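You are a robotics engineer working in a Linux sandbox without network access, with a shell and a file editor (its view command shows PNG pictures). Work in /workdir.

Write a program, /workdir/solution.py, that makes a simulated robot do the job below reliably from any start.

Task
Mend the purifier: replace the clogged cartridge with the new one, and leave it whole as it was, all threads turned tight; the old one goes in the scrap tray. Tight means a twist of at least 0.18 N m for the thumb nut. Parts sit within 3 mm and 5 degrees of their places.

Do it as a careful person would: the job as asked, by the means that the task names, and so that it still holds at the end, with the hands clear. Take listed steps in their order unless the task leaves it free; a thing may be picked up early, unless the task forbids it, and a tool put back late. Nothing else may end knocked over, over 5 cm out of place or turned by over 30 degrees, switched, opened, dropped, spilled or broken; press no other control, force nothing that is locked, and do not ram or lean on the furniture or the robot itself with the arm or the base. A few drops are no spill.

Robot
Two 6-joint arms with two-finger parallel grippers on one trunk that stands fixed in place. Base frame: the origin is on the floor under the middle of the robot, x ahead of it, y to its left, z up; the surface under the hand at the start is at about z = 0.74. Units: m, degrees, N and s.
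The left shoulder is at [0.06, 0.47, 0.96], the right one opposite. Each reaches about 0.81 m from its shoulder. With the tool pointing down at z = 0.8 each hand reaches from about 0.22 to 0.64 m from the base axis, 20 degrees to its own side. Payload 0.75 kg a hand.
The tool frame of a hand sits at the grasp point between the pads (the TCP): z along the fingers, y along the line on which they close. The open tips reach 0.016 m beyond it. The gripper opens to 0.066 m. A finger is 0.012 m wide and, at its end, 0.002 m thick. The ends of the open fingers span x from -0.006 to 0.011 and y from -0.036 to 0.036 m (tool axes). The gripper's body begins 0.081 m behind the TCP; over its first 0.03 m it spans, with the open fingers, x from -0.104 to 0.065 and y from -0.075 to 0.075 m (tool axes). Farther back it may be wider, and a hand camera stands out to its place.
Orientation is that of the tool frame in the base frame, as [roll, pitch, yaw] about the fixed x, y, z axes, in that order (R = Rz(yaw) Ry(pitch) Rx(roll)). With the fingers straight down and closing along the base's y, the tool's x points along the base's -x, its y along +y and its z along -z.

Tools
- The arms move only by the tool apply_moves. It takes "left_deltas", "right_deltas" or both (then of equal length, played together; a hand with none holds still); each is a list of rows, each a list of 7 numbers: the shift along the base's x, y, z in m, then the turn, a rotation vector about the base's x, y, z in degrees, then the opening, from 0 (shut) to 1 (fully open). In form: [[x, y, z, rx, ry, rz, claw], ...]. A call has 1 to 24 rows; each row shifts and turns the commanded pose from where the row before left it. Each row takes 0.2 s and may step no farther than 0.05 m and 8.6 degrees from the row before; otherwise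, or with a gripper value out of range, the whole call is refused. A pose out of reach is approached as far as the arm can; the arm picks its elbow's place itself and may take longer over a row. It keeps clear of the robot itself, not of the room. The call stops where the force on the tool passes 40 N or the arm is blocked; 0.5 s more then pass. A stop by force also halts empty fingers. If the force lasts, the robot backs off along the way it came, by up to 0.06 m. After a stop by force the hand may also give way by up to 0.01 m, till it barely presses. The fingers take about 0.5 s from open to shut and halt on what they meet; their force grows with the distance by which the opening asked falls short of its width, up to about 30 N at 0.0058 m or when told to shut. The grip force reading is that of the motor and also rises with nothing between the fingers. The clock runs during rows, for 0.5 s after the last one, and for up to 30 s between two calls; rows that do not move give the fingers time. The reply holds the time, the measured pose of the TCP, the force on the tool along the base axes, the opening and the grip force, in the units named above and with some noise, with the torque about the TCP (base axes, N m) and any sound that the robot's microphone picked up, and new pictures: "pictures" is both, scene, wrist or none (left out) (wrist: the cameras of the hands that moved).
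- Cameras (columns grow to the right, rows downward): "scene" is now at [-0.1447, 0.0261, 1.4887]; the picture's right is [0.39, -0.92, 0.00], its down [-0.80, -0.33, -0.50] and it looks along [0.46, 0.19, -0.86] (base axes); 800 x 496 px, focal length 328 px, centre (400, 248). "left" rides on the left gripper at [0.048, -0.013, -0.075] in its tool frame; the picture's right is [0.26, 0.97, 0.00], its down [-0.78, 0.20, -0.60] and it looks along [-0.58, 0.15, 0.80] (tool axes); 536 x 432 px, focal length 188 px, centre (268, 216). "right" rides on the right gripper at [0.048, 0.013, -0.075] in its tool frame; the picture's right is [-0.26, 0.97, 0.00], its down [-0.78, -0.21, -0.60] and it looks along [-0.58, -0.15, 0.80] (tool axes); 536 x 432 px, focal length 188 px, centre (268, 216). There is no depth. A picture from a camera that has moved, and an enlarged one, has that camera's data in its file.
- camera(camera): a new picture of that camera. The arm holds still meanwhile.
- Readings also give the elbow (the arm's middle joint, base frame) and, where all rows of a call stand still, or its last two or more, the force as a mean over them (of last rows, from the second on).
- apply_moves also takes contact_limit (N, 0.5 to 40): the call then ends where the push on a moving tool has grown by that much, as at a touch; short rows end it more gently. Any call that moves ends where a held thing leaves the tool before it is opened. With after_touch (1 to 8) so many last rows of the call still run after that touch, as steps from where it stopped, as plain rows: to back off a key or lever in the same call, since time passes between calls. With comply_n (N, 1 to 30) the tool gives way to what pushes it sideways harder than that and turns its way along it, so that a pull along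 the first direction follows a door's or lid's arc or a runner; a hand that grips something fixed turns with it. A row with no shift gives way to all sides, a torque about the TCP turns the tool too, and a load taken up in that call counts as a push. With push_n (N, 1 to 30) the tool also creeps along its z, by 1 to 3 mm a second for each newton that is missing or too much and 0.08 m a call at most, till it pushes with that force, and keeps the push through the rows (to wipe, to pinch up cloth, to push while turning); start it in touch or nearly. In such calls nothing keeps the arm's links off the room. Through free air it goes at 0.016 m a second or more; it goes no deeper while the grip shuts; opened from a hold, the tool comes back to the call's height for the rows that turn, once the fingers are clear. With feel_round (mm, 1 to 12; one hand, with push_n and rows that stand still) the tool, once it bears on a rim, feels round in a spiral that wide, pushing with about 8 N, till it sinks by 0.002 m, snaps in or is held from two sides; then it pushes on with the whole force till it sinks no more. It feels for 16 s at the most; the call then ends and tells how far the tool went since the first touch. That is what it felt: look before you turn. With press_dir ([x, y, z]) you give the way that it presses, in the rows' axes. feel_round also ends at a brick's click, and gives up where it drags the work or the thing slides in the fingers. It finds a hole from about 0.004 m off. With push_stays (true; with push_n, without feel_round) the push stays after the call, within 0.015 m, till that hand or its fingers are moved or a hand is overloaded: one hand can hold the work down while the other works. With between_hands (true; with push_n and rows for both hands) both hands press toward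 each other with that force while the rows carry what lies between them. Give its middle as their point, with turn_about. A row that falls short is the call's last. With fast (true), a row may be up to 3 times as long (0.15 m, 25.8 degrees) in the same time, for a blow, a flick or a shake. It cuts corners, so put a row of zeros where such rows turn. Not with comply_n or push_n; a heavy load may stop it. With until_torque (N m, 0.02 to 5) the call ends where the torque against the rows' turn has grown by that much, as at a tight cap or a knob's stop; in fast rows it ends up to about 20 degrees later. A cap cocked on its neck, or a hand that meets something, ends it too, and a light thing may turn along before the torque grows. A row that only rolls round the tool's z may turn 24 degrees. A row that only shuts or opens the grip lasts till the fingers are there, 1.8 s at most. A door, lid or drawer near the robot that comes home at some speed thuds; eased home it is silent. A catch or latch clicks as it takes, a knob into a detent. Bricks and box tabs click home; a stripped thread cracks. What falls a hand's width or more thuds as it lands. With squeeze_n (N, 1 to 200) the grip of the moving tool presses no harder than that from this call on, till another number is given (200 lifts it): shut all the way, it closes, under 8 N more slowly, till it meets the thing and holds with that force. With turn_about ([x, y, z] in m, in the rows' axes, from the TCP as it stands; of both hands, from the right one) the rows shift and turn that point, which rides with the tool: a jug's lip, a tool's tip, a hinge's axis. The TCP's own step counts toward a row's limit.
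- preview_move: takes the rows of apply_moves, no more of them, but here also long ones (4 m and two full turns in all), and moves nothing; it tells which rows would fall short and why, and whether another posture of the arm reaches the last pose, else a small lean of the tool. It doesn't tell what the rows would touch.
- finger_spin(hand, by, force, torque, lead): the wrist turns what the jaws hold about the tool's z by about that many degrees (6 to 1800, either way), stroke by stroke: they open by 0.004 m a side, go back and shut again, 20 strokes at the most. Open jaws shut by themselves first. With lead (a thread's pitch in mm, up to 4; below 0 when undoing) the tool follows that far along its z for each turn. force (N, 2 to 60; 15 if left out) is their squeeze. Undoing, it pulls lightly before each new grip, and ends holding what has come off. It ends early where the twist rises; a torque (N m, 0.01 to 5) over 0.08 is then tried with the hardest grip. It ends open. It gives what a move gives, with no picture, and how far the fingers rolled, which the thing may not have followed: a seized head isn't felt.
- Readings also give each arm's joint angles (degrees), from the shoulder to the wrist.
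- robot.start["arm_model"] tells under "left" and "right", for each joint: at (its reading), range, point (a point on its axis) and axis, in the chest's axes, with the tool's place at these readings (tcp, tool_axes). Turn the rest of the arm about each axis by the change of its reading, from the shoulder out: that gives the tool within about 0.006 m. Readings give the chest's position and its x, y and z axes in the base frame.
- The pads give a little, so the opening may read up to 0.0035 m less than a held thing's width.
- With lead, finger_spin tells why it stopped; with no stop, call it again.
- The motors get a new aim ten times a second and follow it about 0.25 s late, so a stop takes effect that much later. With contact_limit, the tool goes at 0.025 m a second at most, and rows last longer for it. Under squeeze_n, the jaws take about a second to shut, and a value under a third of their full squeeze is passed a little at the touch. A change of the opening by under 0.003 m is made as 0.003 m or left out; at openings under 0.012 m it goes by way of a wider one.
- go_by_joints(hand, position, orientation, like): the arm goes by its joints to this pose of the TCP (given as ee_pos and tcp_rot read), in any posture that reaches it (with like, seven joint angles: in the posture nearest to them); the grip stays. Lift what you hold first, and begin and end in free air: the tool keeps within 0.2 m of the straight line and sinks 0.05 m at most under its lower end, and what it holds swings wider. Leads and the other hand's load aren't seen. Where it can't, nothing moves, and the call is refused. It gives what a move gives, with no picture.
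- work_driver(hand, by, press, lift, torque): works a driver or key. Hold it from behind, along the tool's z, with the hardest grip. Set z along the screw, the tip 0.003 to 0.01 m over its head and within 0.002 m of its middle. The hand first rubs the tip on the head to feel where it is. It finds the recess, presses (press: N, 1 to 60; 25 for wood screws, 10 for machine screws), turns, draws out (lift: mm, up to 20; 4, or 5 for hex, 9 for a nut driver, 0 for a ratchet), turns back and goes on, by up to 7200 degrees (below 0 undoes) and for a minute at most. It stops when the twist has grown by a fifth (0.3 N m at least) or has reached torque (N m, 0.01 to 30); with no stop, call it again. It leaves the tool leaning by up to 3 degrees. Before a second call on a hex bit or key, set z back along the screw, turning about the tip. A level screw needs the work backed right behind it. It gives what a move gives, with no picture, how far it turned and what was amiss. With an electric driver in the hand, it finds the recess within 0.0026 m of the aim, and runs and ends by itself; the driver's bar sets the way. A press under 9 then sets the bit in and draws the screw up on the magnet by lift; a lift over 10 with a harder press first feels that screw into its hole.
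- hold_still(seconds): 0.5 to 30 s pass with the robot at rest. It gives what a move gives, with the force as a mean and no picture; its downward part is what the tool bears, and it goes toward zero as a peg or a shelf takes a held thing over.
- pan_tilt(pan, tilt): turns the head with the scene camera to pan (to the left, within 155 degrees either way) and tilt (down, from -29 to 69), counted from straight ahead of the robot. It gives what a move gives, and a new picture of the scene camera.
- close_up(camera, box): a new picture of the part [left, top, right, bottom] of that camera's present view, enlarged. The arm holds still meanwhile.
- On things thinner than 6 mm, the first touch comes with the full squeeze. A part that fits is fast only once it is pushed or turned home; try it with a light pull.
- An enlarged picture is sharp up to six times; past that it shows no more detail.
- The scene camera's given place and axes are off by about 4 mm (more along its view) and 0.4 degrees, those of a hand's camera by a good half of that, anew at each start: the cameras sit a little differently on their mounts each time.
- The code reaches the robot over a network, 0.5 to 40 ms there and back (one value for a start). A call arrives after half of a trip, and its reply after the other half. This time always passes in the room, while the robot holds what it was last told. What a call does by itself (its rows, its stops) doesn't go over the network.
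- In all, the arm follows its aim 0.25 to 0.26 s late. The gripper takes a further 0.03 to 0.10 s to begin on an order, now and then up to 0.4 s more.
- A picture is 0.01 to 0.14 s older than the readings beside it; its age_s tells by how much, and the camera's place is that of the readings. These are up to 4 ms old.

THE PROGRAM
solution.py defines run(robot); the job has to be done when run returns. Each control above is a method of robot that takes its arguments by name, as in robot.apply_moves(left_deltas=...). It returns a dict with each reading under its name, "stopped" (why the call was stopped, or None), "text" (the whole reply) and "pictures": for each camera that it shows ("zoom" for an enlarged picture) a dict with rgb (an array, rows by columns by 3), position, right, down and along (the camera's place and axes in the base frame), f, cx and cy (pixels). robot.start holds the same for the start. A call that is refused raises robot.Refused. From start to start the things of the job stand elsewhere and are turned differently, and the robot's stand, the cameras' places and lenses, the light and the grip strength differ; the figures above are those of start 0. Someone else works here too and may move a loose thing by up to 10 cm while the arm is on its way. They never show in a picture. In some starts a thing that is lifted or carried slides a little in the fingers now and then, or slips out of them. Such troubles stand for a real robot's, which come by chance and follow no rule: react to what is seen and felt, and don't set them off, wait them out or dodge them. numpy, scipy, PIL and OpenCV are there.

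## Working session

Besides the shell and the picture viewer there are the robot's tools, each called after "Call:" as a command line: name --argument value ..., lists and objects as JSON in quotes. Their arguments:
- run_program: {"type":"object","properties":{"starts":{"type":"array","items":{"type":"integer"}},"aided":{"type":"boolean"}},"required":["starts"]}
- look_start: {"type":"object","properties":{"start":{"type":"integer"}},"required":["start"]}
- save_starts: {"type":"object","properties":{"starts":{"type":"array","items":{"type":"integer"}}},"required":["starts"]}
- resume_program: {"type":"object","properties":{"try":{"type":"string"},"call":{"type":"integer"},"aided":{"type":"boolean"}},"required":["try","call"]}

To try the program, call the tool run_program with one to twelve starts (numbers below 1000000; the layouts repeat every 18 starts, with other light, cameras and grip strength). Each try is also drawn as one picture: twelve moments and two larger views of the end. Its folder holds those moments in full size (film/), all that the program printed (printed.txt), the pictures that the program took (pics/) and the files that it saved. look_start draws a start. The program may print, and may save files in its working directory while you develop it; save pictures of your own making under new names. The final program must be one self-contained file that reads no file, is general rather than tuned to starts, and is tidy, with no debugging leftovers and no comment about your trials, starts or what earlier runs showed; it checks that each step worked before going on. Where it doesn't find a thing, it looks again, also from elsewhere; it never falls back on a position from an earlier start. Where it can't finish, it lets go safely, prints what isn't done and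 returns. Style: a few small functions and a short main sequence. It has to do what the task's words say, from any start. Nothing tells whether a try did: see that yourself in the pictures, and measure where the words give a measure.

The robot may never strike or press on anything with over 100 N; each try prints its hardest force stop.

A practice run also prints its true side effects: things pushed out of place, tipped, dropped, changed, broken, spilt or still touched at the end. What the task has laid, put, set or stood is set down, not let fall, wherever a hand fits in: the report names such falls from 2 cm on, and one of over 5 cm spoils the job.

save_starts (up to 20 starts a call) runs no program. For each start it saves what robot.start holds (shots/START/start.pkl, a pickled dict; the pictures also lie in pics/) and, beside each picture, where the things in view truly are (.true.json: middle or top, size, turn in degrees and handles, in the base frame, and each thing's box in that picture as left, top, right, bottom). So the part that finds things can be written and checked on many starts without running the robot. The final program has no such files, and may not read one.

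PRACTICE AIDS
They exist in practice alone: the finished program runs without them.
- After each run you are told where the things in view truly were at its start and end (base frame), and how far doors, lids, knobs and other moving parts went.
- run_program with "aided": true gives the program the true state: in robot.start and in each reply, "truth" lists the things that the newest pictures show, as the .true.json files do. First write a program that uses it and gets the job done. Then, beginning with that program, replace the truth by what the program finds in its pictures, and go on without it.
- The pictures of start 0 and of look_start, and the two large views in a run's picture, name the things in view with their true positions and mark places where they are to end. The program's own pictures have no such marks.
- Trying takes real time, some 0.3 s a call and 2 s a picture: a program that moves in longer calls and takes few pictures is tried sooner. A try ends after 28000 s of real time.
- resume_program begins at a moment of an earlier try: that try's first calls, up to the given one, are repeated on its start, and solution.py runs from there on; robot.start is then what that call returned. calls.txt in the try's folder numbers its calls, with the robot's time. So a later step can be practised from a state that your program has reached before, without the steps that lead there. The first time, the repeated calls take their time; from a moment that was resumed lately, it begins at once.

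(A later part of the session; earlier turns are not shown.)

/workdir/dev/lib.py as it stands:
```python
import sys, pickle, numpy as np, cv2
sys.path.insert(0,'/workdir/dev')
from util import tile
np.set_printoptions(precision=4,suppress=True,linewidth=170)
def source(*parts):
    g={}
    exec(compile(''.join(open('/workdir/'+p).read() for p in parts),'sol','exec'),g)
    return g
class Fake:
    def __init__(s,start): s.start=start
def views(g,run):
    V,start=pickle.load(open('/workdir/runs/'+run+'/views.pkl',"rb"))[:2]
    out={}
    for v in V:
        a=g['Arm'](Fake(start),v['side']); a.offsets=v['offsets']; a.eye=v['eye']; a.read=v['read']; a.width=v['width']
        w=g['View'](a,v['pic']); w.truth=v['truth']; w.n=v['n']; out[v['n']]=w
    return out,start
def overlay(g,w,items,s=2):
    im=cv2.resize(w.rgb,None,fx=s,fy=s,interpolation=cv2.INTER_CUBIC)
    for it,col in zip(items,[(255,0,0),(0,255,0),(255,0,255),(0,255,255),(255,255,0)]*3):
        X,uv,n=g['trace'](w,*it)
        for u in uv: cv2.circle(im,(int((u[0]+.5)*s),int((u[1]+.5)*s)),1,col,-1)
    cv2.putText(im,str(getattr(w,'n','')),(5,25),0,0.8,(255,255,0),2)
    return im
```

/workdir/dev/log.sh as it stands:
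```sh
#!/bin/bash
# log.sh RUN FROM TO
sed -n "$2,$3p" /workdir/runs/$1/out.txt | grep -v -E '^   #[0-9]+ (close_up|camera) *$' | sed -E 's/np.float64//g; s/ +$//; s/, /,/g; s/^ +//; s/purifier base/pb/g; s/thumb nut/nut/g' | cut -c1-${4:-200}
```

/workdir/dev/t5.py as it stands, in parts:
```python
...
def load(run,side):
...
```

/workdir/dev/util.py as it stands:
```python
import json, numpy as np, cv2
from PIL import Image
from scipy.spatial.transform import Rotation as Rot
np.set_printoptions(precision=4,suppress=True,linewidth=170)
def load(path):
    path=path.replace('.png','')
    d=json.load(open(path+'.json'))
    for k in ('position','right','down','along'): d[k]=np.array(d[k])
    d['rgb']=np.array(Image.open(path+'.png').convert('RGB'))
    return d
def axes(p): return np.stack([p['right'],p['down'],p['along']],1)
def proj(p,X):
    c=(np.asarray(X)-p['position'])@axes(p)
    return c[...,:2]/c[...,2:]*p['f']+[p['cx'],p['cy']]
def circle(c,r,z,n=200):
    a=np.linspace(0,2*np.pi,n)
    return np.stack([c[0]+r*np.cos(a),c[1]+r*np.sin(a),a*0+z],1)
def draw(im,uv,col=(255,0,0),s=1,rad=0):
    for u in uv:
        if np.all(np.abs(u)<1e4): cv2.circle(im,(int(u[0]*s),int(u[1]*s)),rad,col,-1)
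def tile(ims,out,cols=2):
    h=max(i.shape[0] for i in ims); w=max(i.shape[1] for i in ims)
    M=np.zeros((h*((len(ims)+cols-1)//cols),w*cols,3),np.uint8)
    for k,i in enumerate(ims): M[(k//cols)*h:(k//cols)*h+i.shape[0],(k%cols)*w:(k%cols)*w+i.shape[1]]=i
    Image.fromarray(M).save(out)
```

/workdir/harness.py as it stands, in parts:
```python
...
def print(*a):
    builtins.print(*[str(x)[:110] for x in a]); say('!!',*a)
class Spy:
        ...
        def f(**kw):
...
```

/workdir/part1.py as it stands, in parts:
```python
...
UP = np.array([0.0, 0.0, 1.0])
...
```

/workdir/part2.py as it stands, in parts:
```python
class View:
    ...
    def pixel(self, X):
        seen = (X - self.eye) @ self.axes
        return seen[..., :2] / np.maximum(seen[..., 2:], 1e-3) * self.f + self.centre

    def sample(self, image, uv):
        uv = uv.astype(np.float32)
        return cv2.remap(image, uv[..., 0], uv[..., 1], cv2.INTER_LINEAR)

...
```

```bash
cd /workdir/dev && cat >> lib.py <<'E'
def shape_of(g,s):
    return g['Shape'](*[1000*np.array(x) for x in s])
def fits(run):
    return pickle.load(open('/workdir/runs/'+run+'/views.pkl',"rb"))[3]
E
cat > fo.py <<'E'
# fo.py RUN COLS SCALE n... : overlay the logged fits
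from lib import *
g=source('part1.py','part2.py'); run=sys.argv[1]
W,start=views(g,run); F=fits(run); ims=[]
for n in map(int,sys.argv[4:]):
    fs=sorted([f for f in F if f['n']==n],key=lambda f:-f['out'][0])[:2]
    ims.append(overlay(g,W[n],[(shape_of(g,f['shape']),f['out'][1],f['out'][2]) for f in fs],float(sys.argv[3])))
tile(ims,'/workdir/pics/a.png',int(sys.argv[2]))
E
python3 fo.py 010_start7 3 1.2 60 89 108 116 124 387; grep -A12 '"thumb nut"' /workdir/shots/7/pics/000_scene.true.json | head -30
```

```text
{"time_s": 0.0, "things": [{"name": "purifier base", "centre": [0.398, 0.077, 0.811], "size": [0.139, 0.124, 0.142], "yaw": -118.0, "tilt": 0, "foot_top_z": [0.74, 0.882], "box": [326, 180, 406, 272]}, {"name": "centring ring", "centre": [0.401, 0.084, 0.766], "size": [0.034, 0.034, 0.008], "yaw": -118.0, "tilt": 0, "foot_top_z": [0.762, 0.77], "box": [355, 240, 377, 245]}, {"name": "centring ring", "centre": [0.401, 0.084, 0.834], "size": [0.034, 0.034, 0.008], "yaw": -118.0, "tilt": 0, "foot_top_z": [0.83, 0.838], "box": [354, 198, 377, 205]}, {"name": "carbon block", "centre": [0.401, 0.084, 0.849], "size": [0.04, 0.04, 0.022], "yaw": -118.0, "tilt": 0, "foot_top_z": [0.838, 0.86], "box": [351, 188, 378, 201]}, {"name": "clear housing", "centre": [0.401, 0.084, 0.812], "size": [0.058, 0.058, 0.1], "yaw": -118.0, "tilt": 0, "foot_top_z": [0.762, 0.862], "box": [345, 182, 385, 245]}, {"name": "housing lid", "centre": [0.401, 0.084, 0.864], "size": [0.058, 0.058, 0.016], "yaw": -118.0, "tilt": 0, "foot_top_z": [0.856, 0.872], "box": [345, 168, 384, 190]}, {"name": "new cartridge", "centre": [0.453, 0.271, 0.78], "size": [0.04, 0.04, 0.06], "yaw": 61.0, "tilt": 0, "foot_top_z": [0.75, 0.81], "box": [373, 163, 380, 200]}, {"name": "thumb nut", "centre": [0.401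, 0.084, 0.879], "size": [0.028, 0.028, 0.015], "yaw": -118.0, "tilt": 0, "foot_top_z": [0.872, 0.887], "box": [355, 161, 374, 176]}, {"name": "clogged cartridge", "centre": [0.401, 0.084, 0.8], "size": [0.04, 0.04, 0.06], "yaw": -118.0, "tilt": 0, "foot_top_z": [0.77, 0.83], "box": [352, 198, 379, 242]}, {"name": "filter scrap", "top": [0.459, -0.314, 0.744], "size": [0.134, 0.104], "yaw": -91.0}, {"name": "scrap tray", "centre": [0.459, -0.314, 0.755], "size": [0.14, 0.11, 0.03], "yaw": -91.0, "tilt": 0, "foot_top_z": [0.74, 0.77], "box": [441, 346, 586, 463]}, {"name": "leaflet", "centre": [0.646, -0.208, 0.873], "size": [0.42, 0.193, 0.265], "yaw": -92.0, "tilt": 0, "foot_top_z": [0.74, 1.005], "box": [478, 83, 800, 460]}, {"name": "parts board", "centre": [0.485, 0.251, 0.752], "size": [0.1, 0.1, 0.024], "yaw": -79.0, "tilt": 0, "foot_top_z": [0.74, 0.764], "box": [352, 187, 426, 221]}]}
```

View /workdir/pics/a.png

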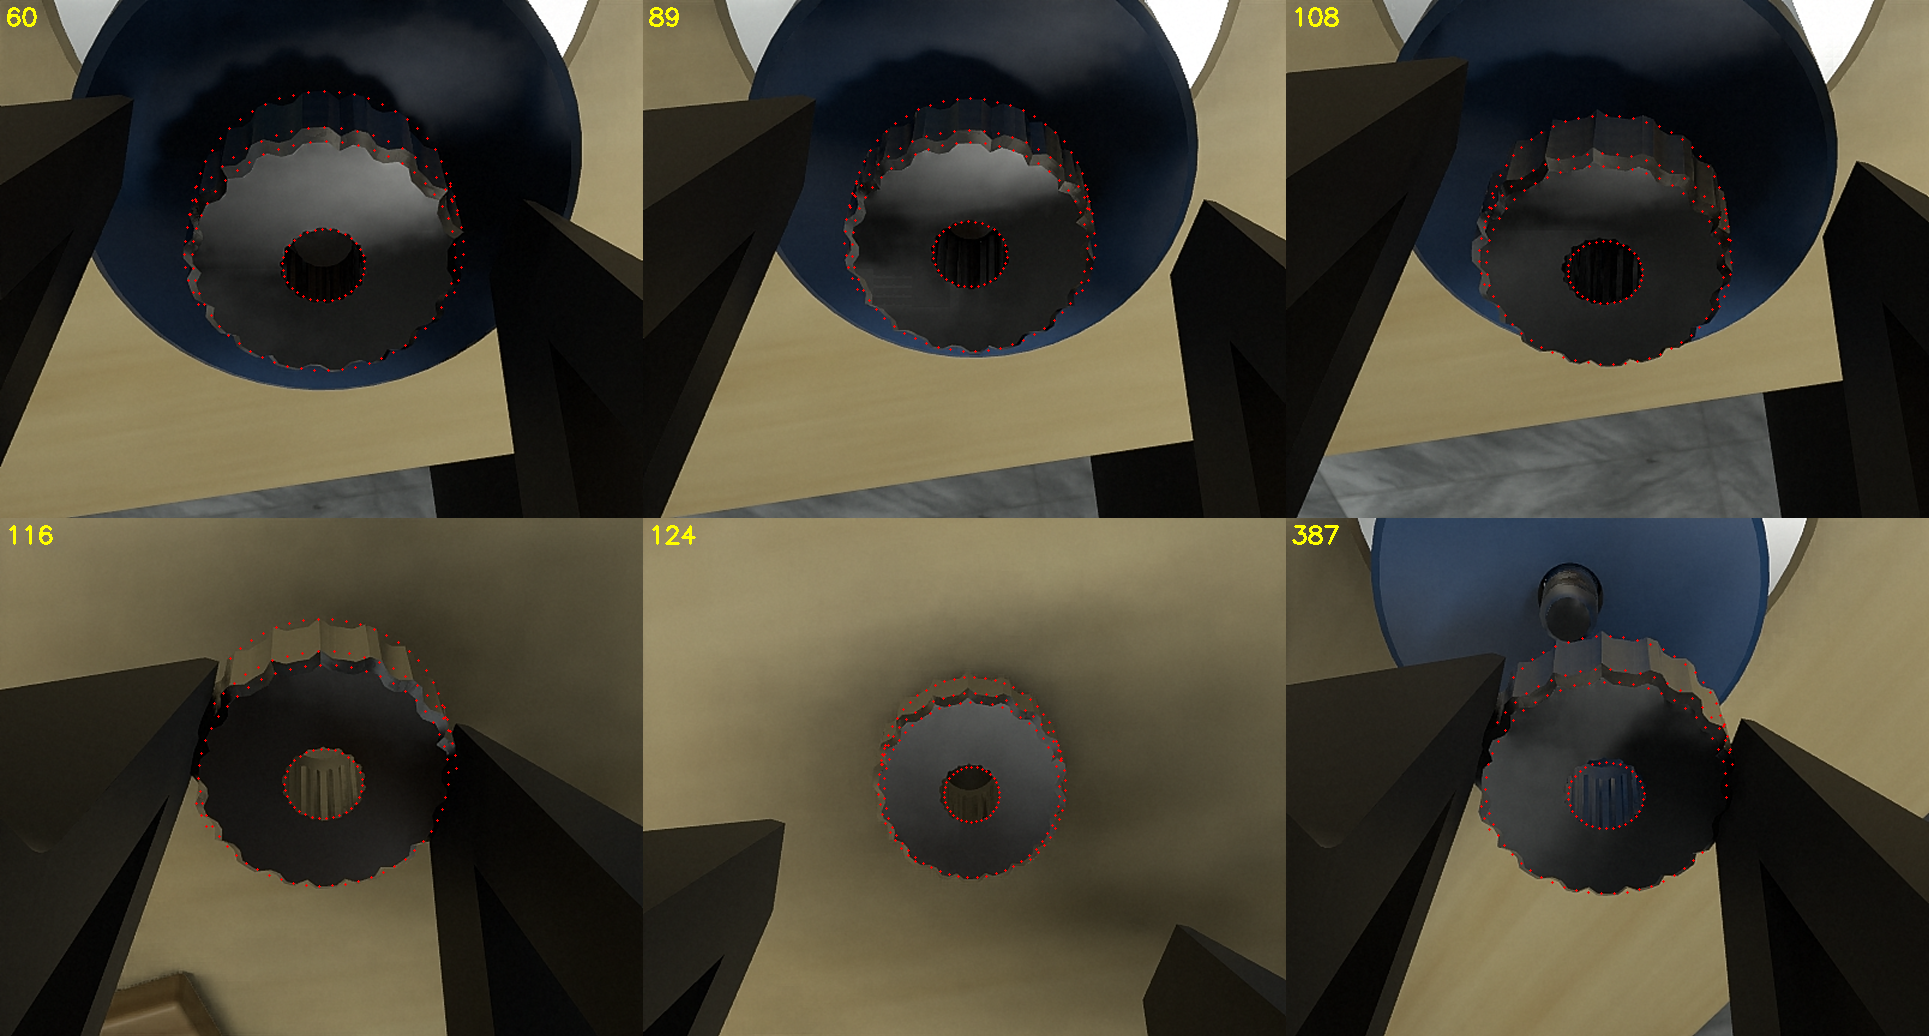

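```bash
cd /workdir/dev && cat > t6.py <<'E'
from lib import *
g=source('part1.py','part2.py','part3.py'); UP=g['UP']
ims=[]
for run in ['010_start7','010_start5','010_start2','010_start3']:
    W,start=views(g,run); F=fits(run)
    i=[i for i,f in enumerate(F) if abs(f['shape'][1][0,0]-.0136)<1e-6][0]
    b,f=F[i-1],F[i]; w=W[f['n']]
    foot=b['out'][1]+(b['out'][2][:,2]-UP)*.13
    s=np.arange(-20,20,.08)/1000
    X=np.stack(np.meshgrid(s,s,[.147],indexing='ij'),-1)[:,:,0]+foot
    im=w.sample(w.rgb,w.pixel(X)); im=(255*(im/255.)**.6).astype(np.uint8).copy()
    for r in (4,12,13,14): cv2.circle(im,(250*16,250*16),int(r/.08*16),(255,0,0),1,cv2.LINE_AA,4)
    print(run,(f['out'][1]-foot)*1000,(w.eye-foot)*1000)
    ims.append(im)
tile(ims,'/workdir/pics/a.png',4)
E
python3 t6.py
```

```text
010_start7 [  1.5423  -0.3821 134.7703] [ 45.2442  -9.2683 225.8019]
010_start5 [  1.4933  -0.3525 135.0519] [ 47.2558 -12.517  225.4707]
010_start2 [  0.4082   0.9605 134.3468] [ 28.375   42.7383 227.7382]
010_start3 [  1.3916  -0.5596 135.1171] [ 49.8529 -21.1087 226.1189]
```

View /workdir/pics/a.png

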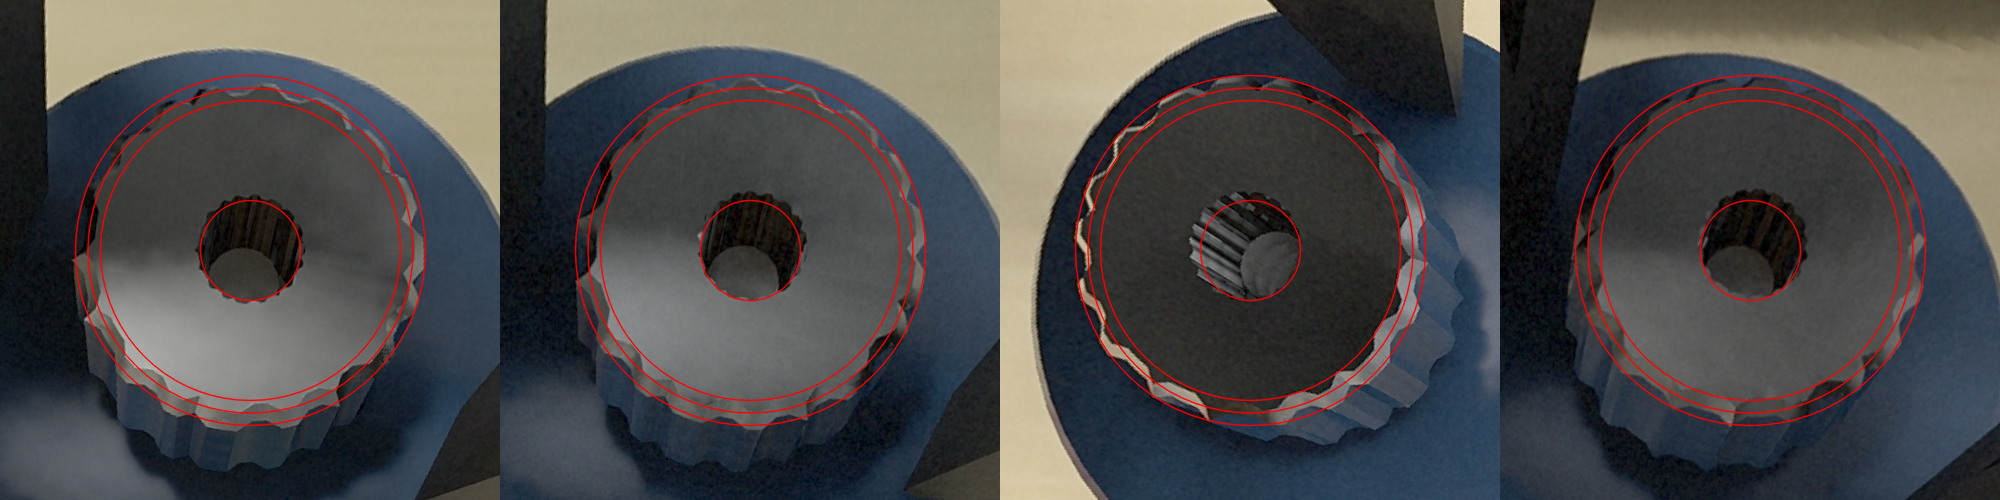

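```bash
cd /workdir/dev && cat >> lib.py <<'E'
def shrunk(g,w,k):
    import copy
    v=copy.copy(w); v.rgb=cv2.resize(w.rgb,None,fx=1/k,fy=1/k,interpolation=cv2.INTER_AREA); v.f=w.f/k; v.centre=(w.centre+.5)/k-.5
    v.log=np.log(cv2.GaussianBlur(v.rgb.astype(np.float32),(0,0),1.0)+15); v.slopes=[cv2.Sobel(v.log,-1,*o)/8 for o in ((1,0),(0,1))]
    return v
E
cat > t7.py <<'E'
from lib import *
g=source('part1.py','part2.py','part3.py'); UP=g['UP']; S=g['Shape']
data=[]
for run in ['010_start7','010_start5','010_start2','010_start3']:
    W,start=views(g,run); F=fits(run)
    for i,f in enumerate(F):
        if abs(f['shape'][1][0,0]-.0136)<1e-6 and F[i-1]['n']==f['n']-1 and F[i-1]['shape'][1][0,0]>.06 and F[i-1]['out'][0]>.55 and f['args'][0]==.003:
            b=F[i-1]; w=W[f['n']]; foot=b['out'][1]+(b['out'][2][:,2]-UP)*.13
            t=[t for t in w.truth if t['name']=='thumb nut']
            if t: data.append((w,foot,t[0]['foot_top_z'][0]-.74))
print(len(data))
shapes=dict(old=g['NUT'],
 a=S([(8.5,0,5),(13.5,5,15)],[(13.7,14),(12.9,15),(4.25,15),(13.7,5)],[(13.95,5,14)]),
 b=S([(8.5,0,5),(13.5,5,15)],[(12.9,15),(4.25,15),(13.7,5)],[(13.95,5,14)]),
 c=S([(8.5,0,5),(13.5,5,15)],[(13.2,14.6),(4.25,15),(13.6,4.5)],[(13.95,5,14)]),
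 d=S([(8.5,0,5),(13.5,5,15)],[(13.7,14),(12.9,15),(4.25,15),(13.7,4.5)],[(13.95,5,14)]))
for k in (1,2,3):
  for name,s in shapes.items():
    E=[]
    for w,foot,z in data[::2]:
        v=shrunk(g,w,k); p=foot+UP*z
        q,o,R=g['fit'](v,s,p+[.001,-.001,.001],np.eye(3),.003,.002,.003)
        E.append(np.r_[q,(o-p)@w.tool*1000])
    print(k,name,np.mean(E,0).round(2),np.std(E,0).round(2))
E
python3 t7.py
```

```text
45
1 old [ 0.55  1.33 -0.02 -2.94] [0.04 0.6  0.38 0.55]
1 a [ 0.52  0.24  0.12 -1.16] [0.02 0.65 0.42 0.88]
1 b [ 0.57  0.45  0.1  -1.49] [0.03 0.56 0.39 0.62]
1 c [ 0.64 -0.01  0.2  -0.78] [0.05 0.75 0.4  1.15]
1 d [ 0.53  0.28  0.13 -1.21] [0.02 0.65 0.38 0.81]
2 old [ 0.67  0.92  0.03 -2.38] [0.04 0.52 0.36 0.62]
2 a [ 0.65  0.2   0.13 -1.11] [0.03 0.53 0.34 0.66]
2 b [ 0.68  0.22  0.13 -1.15] [0.04 0.57 0.35 0.68]
2 c [ 0.72  0.09  0.2  -0.92] [0.04 0.59 0.36 0.84]
2 d [ 0.65  0.07  0.14 -0.92] [0.03 0.55 0.35 0.65]
3 old [ 0.74  0.89  0.04 -2.38] [0.03 0.51 0.34 0.59]
3 a [ 0.72  0.28  0.11 -1.27] [0.04 0.51 0.36 0.68]
3 b [ 0.74  0.16  0.08 -1.09] [0.04 0.57 0.38 0.76]
3 c [ 0.78 -0.    0.2  -0.71] [0.06 0.57 0.37 0.82]
3 d [ 0.72  0.12  0.12 -1.07] [0.04 0.54 0.37 0.73]
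```

```bash
cd /workdir && for s in 1 6; do echo == $s; dev/log.sh 010_start$s 1 1000 | awk '/> find  new/{f=1} f' | awk '/^fit/{split($1,a,"@"); q=substr($2,3); if(a[2]!=cur){if(cur)print best; cur=a[2]; b=-1} if(q>b){b=q;best=$0}; next} {if(cur)print best; cur=""; print}' | cut -c1-110 | head -24; done
```

```text
== 1
> find  new cartridge
#45 t=58.3 r p=[280.6,-340.4,317.7] F=[-0.3,-0.9,1.2] Mz=0.03 j4=110.4 j7=32.9 w=0.066
#46 t=60.4 l p=[309.5,98.8,314.2] F=[-3.1,5.0,-2.5] Mz=0.02 j4=67.2 j7=57.6 w=0.066
fit@48 q=0.55 moved=[14.3,31.0,12.8] at=[393.3,296.0,32.8] axis=[871.3,490.8,0.1]
fit@49 q=0.41 moved=[-7.6,-14.7,-9.7] at=[562.4,-69.7,10.3] axis=[33.2,999.4,-2.2]
fit@50 q=0.36 moved=[-13.9,31.4,-8.2] at=[577.1,351.4,11.8] axis=[-997.4,-72.6,-0.1]
fit@51 q=0.22 moved=[4.2,1.5,11.1] at=[169.2,126.5,31.1] axis=[-20.3,999.8,0.4]
#52 t=64.1 l p=[361.3,219.2,320.5] F=[2.6,-4.4,1.0] Mz=0.03 j4=90.6 j7=46.0 w=0.066
fit@54 q=0.46 moved=[-3.4,-12.8,20.6] at=[546.6,-67.8,40.6] axis=[29.4,999.6,0.6]
fit@55 q=0.38 moved=[6.7,19.0,-7.0] at=[416.7,269.0,13.0] axis=[-9.7,1000.0,-0.2]
fit@56 q=0.45 moved=[31.1,-20.0,-4.4] at=[576.1,-140.0,-0.4] axis=[-0.2,-0.0,1000.0]
fit@57 q=0.41 moved=[-14.3,21.9,-9.7] at=[364.7,-38.1,10.3] axis=[880.3,474.4,1.2]
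#58 t=69.0 l p=[329.2,339.8,321.9] F=[2.8,-1.7,1.2] Mz=-0.02 j4=102.9 j7=27.4 w=0.066
fit@60 q=0.57 moved=[-1.2,17.7,7.3] at=[413.8,272.7,27.3] axis=[-25.4,999.7,1.8]
fit@61 q=0.38 moved=[-33.9,46.6,16.5] at=[381.1,-23.4,20.5] axis=[2.2,1.4,1000.0]
fit@62 q=0.51 moved=[-18.6,11.7,-2.9] at=[546.4,336.7,17.1] axis=[-20.7,999.8,3.2]
fit@63 q=0.45 moved=[7.0,13.1,-18.8] at=[262.0,328.1,1.2] axis=[-30.9,999.5,2.6]
#64 t=73.6 l p=[401.6,400.4,319.6] F=[-3.2,0.5,-1.2] Mz=0.02 j4=97.4 j7=14.0 w=0.066
fit@66 q=0.41 moved=[-1.1,24.6,1.7] at=[418.9,274.6,21.7] axis=[-37.2,999.3,2.5]
fit@67 q=0.42 moved=[12.8,-21.1,-6.2] at=[567.8,-81.1,13.8] axis=[43.5,999.1,-1.1]
fit@68 q=0.46 moved=[-8.9,-25.8,-7.7] at=[641.1,304.2,12.3] axis=[60.8,998.1,-1.1]
fit@69 q=0.28 moved=[-10.5,8.5,1.1] at=[684.5,343.5,21.1] axis=[-5.8,1000.0,-0.5]
#70 t=78.7 l p=[280.8,219.6,319.2] F=[-2.1,2.2,-1.8] Mz=-0.02 j4=93.8 j7=47.7 w=0.066
fit@72 q=0.41 moved=[5.4,17.1,-5.4] at=[415.4,272.1,14.6] axis=[-38.3,999.3,-1.4]
== 6
> find  new cartridge
#63 t=64.9 r p=[280.7,-341.2,319.5] F=[-2.3,-0.9,-2.2] Mz=0.03 j4=111.0 j7=29.3 w=0.0659
#64 t=67.1 l p=[310.0,101.5,318.3] F=[-2.2,4.9,-2.9] Mz=-0.07 j4=66.8 j7=58.1 w=0.0659
fit@66 q=0.54 moved=[28.6,9.1,-21.1] at=[492.6,164.1,-1.1] axis=[801.1,598.5,-2.1]
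fit@67 q=0.50 moved=[11.7,-6.2,-24.6] at=[495.7,163.8,-4.6] axis=[823.3,567.6,-2.3]
fit@68 q=0.37 moved=[-8.5,4.9,-5.3] at=[166.5,79.9,14.7] axis=[12.2,999.9,-0.2]
fit@69 q=0.55 moved=[0.1,14.4,-9.0] at=[450.1,299.4,11.0] axis=[1000.0,-6.0,0.0]
#70 t=71.4 l p=[359.4,217.7,322.6] F=[4.0,-3.3,1.7] Mz=0.02 j4=90.0 j7=47.0 w=0.0659
fit@72 q=0.43 moved=[5.5,3.8,-14.6] at=[495.5,178.8,-10.6] axis=[-0.5,1.9,1000.0]
fit@73 q=0.43 moved=[9.9,-20.5,-20.4] at=[519.9,139.5,-0.4] axis=[17.8,999.8,0.0]
fit@74 q=0.34 moved=[27.6,-10.9,-2.1] at=[527.6,-65.9,17.9] axis=[997.5,-70.7,-0.6]
fit@75 q=0.31 moved=[16.8,4.4,15.5] at=[466.8,-155.6,19.5] axis=[-0.8,0.3,1000.0]
#76 t=76.6 l p=[328.2,339.2,321.3] F=[3.3,-2.1,2.5] Mz=0.0 j4=103.3 j7=28.7 w=0.0659
fit@78 q=0.23 moved=[9.9,0.4,-2.9] at=[279.9,310.4,17.1] axis=[999.7,-24.2,0.1]
fit@79 q=0.32 moved=[-0.9,7.0,-13.1] at=[379.1,287.0,6.9] axis=[28.5,999.6,0.1]
fit@80 q=0.25 moved=[-32.5,-0.4,5.1] at=[602.5,304.6,25.1] axis=[999.9,-12.9,-0.2]
fit@81 q=0.24 moved=[8.8,0.3,5.0] at=[218.8,310.3,25.0] axis=[999.8,20.1,-0.0]
#82 t=81.6 l p=[399.1,400.9,318.2] F=[-3.3,0.4,-2.2] Mz=0.0 j4=98.0 j7=14.6 w=0.0659
fit@84 q=0.39 moved=[-4.1,-19.6,4.4] at=[480.9,130.4,24.4] axis=[7.7,1000.0,1.2]
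fit@85 q=0.41 moved=[5.8,-29.4,-7.7] at=[540.8,-69.4,-3.7] axis=[0.0,0.1,1000.0]
fit@86 q=0.35 moved=[16.1,-0.5,6.9] at=[451.1,314.5,26.9] axis=[1000.0,-8.5,0.0]
fit@87 q=0.37 moved=[-4.5,-4.0,-1.5] at=[390.5,290.0,18.5] axis=[523.3,852.1,-1.5]
#88 t=87.0 l p=[282.4,222.1,318.1] F=[-2.0,2.8,-2.8] Mz=0.02 j4=93.9 j7=48.0 w=0.0659
fit@90 q=0.44 moved=[11.3,-12.1,-26.5] at=[490.4,157.9,-6.5] axis=[861.2,508.2,1.3]
```

```bash
cd /workdir/dev && python3 fo.py 010_start1 4 0.9 48 60 66 62 && cp ../pics/a.png ../pics/b.png && python3 fo.py 010_start6 4 0.9 66 69 72 84 && python3 -c "
import cv2,numpy as np
cv2.imwrite('/workdir/pics/a.png',np.vstack([cv2.imread('/workdir/pics/b.png'),cv2.imread('/workdir/pics/a.png')]))"
```

```text
(no output)
```

View /workdir/pics/a.png

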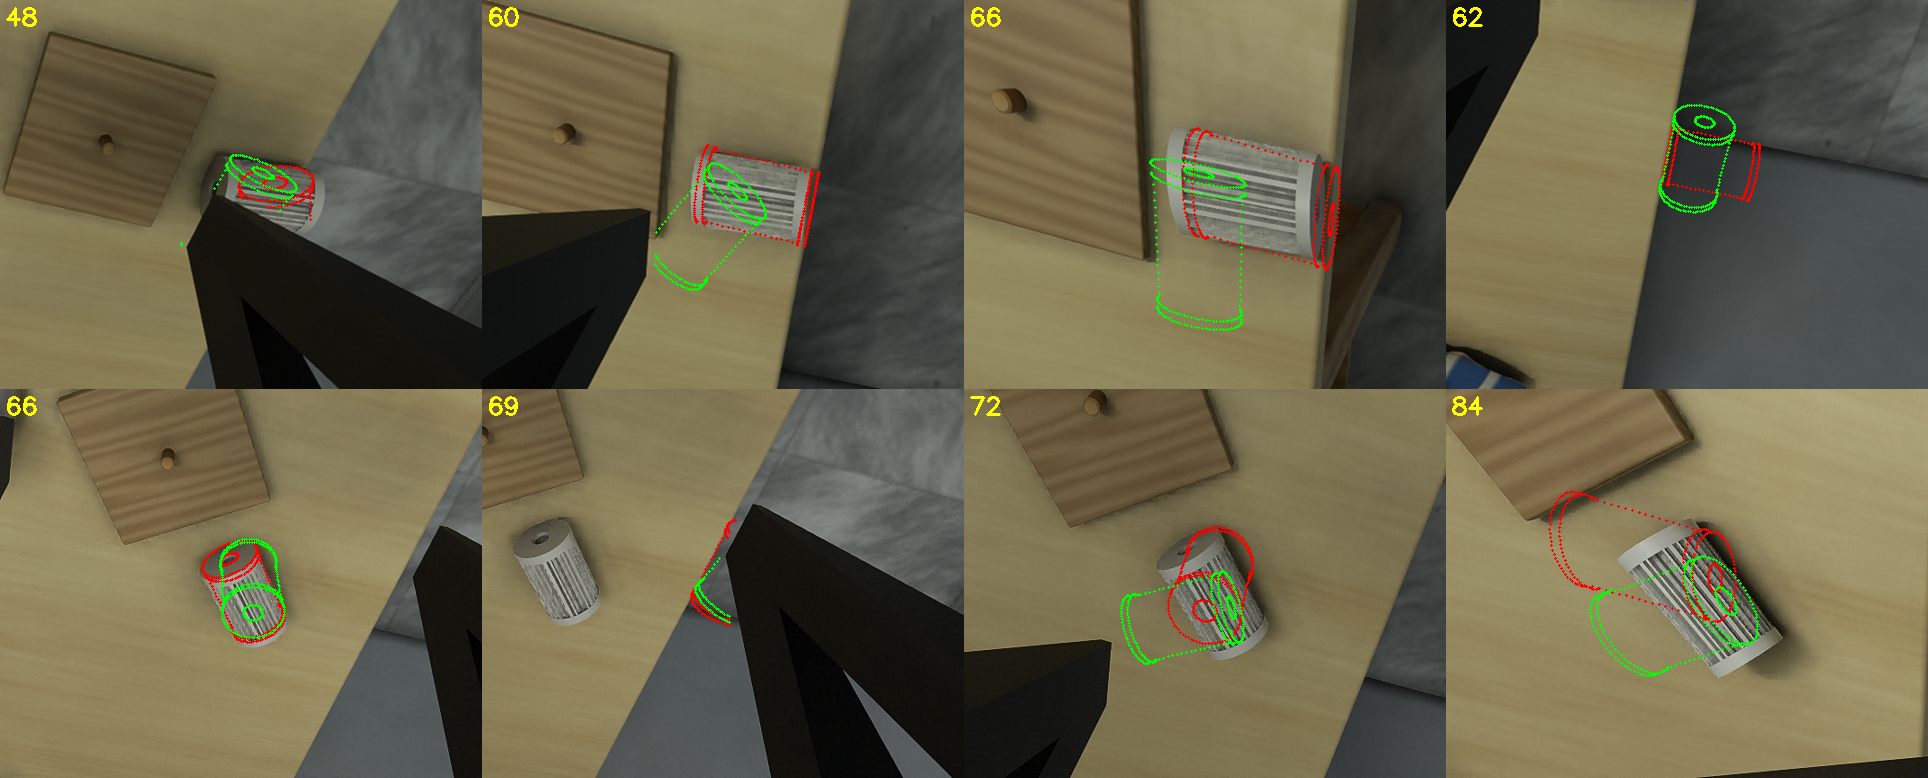

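```bash
cd /workdir/dev && cat > t8.py <<'E'
from lib import *
g=source('part1.py','part2.py','part3.py'); UP=g['UP']; S=g['Shape']
class P: shape=g['CARTRIDGE']; radius=.02; height=.06
ims=[]
for run,ns in [('010_start1',[48,60,66,72,62,49]),('010_start6',[66,72,84,90,69,74])]:
    W,start=views(g,run); F=fits(run)
    for n in ns:
        w=W[n]; f=[f for f in F if f['n']==n][0]; point=f['p']-UP*.004
        scale=w.f/((point-w.eye)@w.axes[:,2])/1000
        out=[]
        for target in (0.7,1.0):
            v=shrunk(g,w,scale/target)
            r=sorted([g['fit'](v,P.shape,p,R,.025,.003,t) for p,R,t in g['lies'](P,point)],key=lambda r:-r[0])
            out.append(r[0]); print(run,n,round(scale,1),target,np.round([x[0] for x in r[:3]],2),r[0][1]+r[0][2][:,2]*.03,r[0][2][:,2].round(2))
        ims.append(overlay(g,w,[(P.shape,o[1],o[2]) for o in out],.6))
tile(ims,'/workdir/pics/a.png',6)
E
python3 t8.py
```

```text
010_start1 48 1.8 0.7 [0.66 0.66 0.58] [0.4296 0.2959 0.7742] [-0. -0.  1.]
010_start1 48 1.8 1.0 [0.65 0.6  0.58] [0.4087 0.2989 0.7574] [-0.1  1.   0. ]
010_start1 60 1.9 0.7 [0.7  0.49 0.45] [0.4159 0.3002 0.7617] [-0.11  0.99 -0.  ]
010_start1 60 1.9 1.0 [0.58 0.43 0.43] [0.4163 0.3    0.758 ] [-0.1   0.99 -0.  ]
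010_start1 66 2.3 0.7 [0.71 0.51 0.47] [0.4169 0.3026 0.7595] [-0.1  1.   0. ]
010_start1 66 2.3 1.0 [0.62 0.45 0.44] [0.416  0.3043 0.7646] [-0.08  1.    0.  ]
010_start1 72 1.7 0.7 [0.65 0.45 0.45] [0.4159 0.3032 0.7542] [-0.11  0.99  0.  ]
010_start1 72 1.7 1.0 [0.53 0.4  0.37] [0.4158 0.3032 0.7533] [-0.07  1.    0.  ]
010_start1 62 1.5 0.7 [0.55 0.54 0.36] [0.5431 0.3666 0.7602] [-0.01  1.    0.  ]
010_start1 62 1.5 1.0 [0.54 0.51 0.3 ] [0.5488 0.3666 0.7591] [-0.02  1.    0.  ]
010_start1 49 1.6 0.7 [0.57 0.51 0.47] [ 0.575  -0.0382  0.7604] [ 0.98 -0.21  0.  ]
010_start1 49 1.6 1.0 [0.48 0.46 0.43] [ 0.5502 -0.0438  0.7583] [ 0.21  0.98 -0.  ]
010_start6 66 1.6 0.7 [0.72 0.6  0.44] [0.5036 0.177  0.762 ] [ 0.79  0.62 -0.  ]
010_start6 66 1.6 1.0 [0.68 0.41 0.41] [0.5044 0.1773 0.7609] [ 0.78  0.62 -0.  ]
010_start6 72 1.9 0.7 [0.69 0.43 0.39] [0.5004 0.1804 0.7613] [ 0.79  0.61 -0.  ]
010_start6 72 1.9 1.0 [0.54 0.42 0.39] [0.5006 0.1816 0.7589] [0.83 0.56 0.  ]
010_start6 84 2.1 0.7 [0.64 0.52 0.43] [0.4958 0.1832 0.7577] [0.72 0.7  0.  ]
010_start6 84 2.1 1.0 [0.53 0.43 0.42] [0.4958 0.1848 0.7592] [ 0.85  0.53 -0.  ]
010_start6 90 1.6 0.7 [0.69 0.65 0.47] [0.5007 0.1756 0.7609] [ 0.8  0.6 -0. ]
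010_start6 90 1.6 1.0 [0.57 0.41 0.4 ] [0.5003 0.1764 0.7605] [0.82 0.58 0.  ]
010_start6 69 1.6 0.7 [0.68 0.67 0.6 ] [0.4722 0.2947 0.7598] [-1.    0.01 -0.  ]
010_start6 69 1.6 1.0 [0.57 0.48 0.45] [0.4748 0.2954 0.7585] [ 1. -0. -0.]
010_start6 74 1.9 0.7 [0.38 0.37 0.36] [ 0.5359 -0.0809  0.7601] [ 0.02  1.   -0.  ]
010_start6 74 1.9 1.0 [0.36 0.34 0.33] [ 0.5425 -0.0664  0.7584] [1.   0.01 0.  ]
```

View /workdir/pics/a.png

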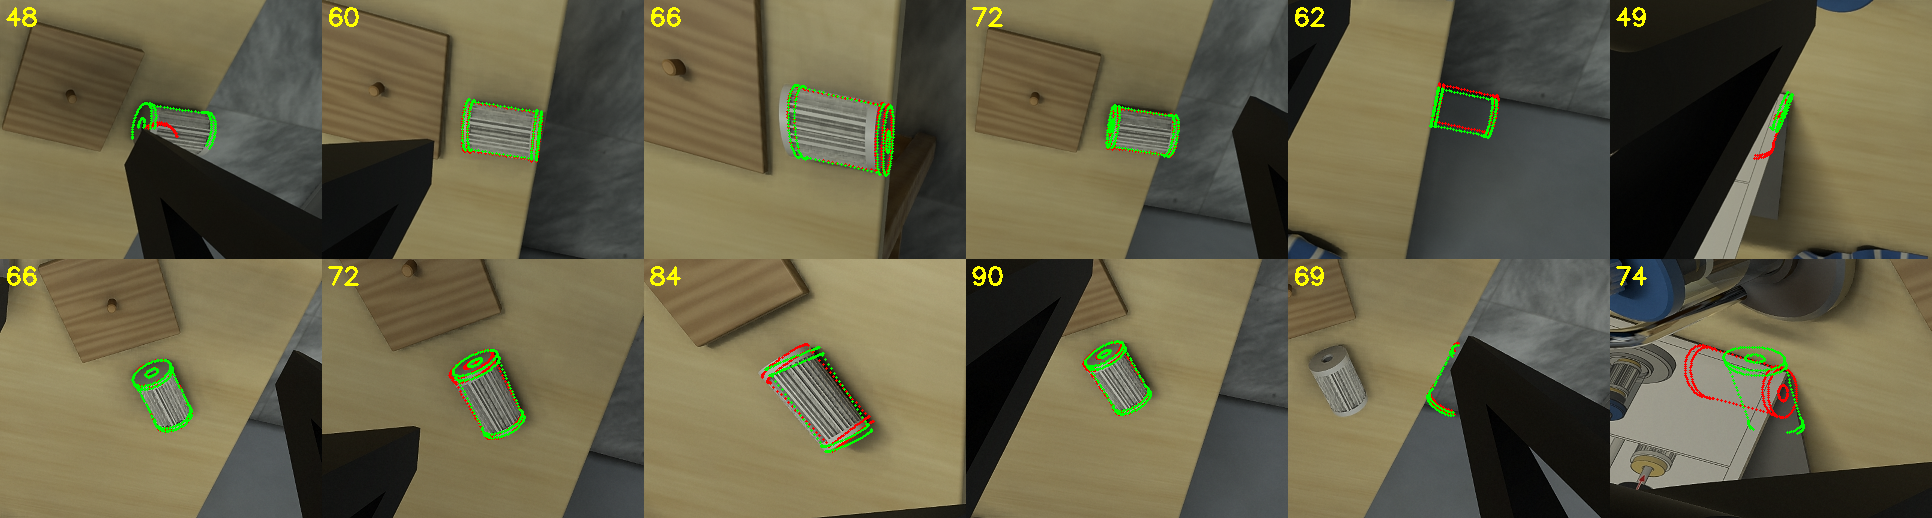

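```bash
cd /workdir/dev && python3 - <<'E'
from lib import *
g=source('part1.py','part2.py','part3.py')
ims=[]
W,start=views(g,'010_start6'); ims.append(cv2.resize(W[84].rgb[110:350,140:400],None,fx=2.5,fy=2.5,interpolation=cv2.INTER_CUBIC))
W,start=views(g,'010_start1'); ims.append(cv2.resize(W[66].rgb[100:340,190:450],None,fx=2.5,fy=2.5,interpolation=cv2.INTER_CUBIC))
W,start=views(g,'010_start7'); F=fits('010_start7')
for n in (206,210,242,249):
    f=[f for f in F if f['n']==n][0]
    ims.append(cv2.resize(overlay(g,W[n],[(shape_of(g,f['shape']),f['out'][1],f['out'][2])],1.4)[:600,50:700],(650,600)))
tile(ims,'/workdir/pics/a.png',3)
E
```

```text
(no output)
```

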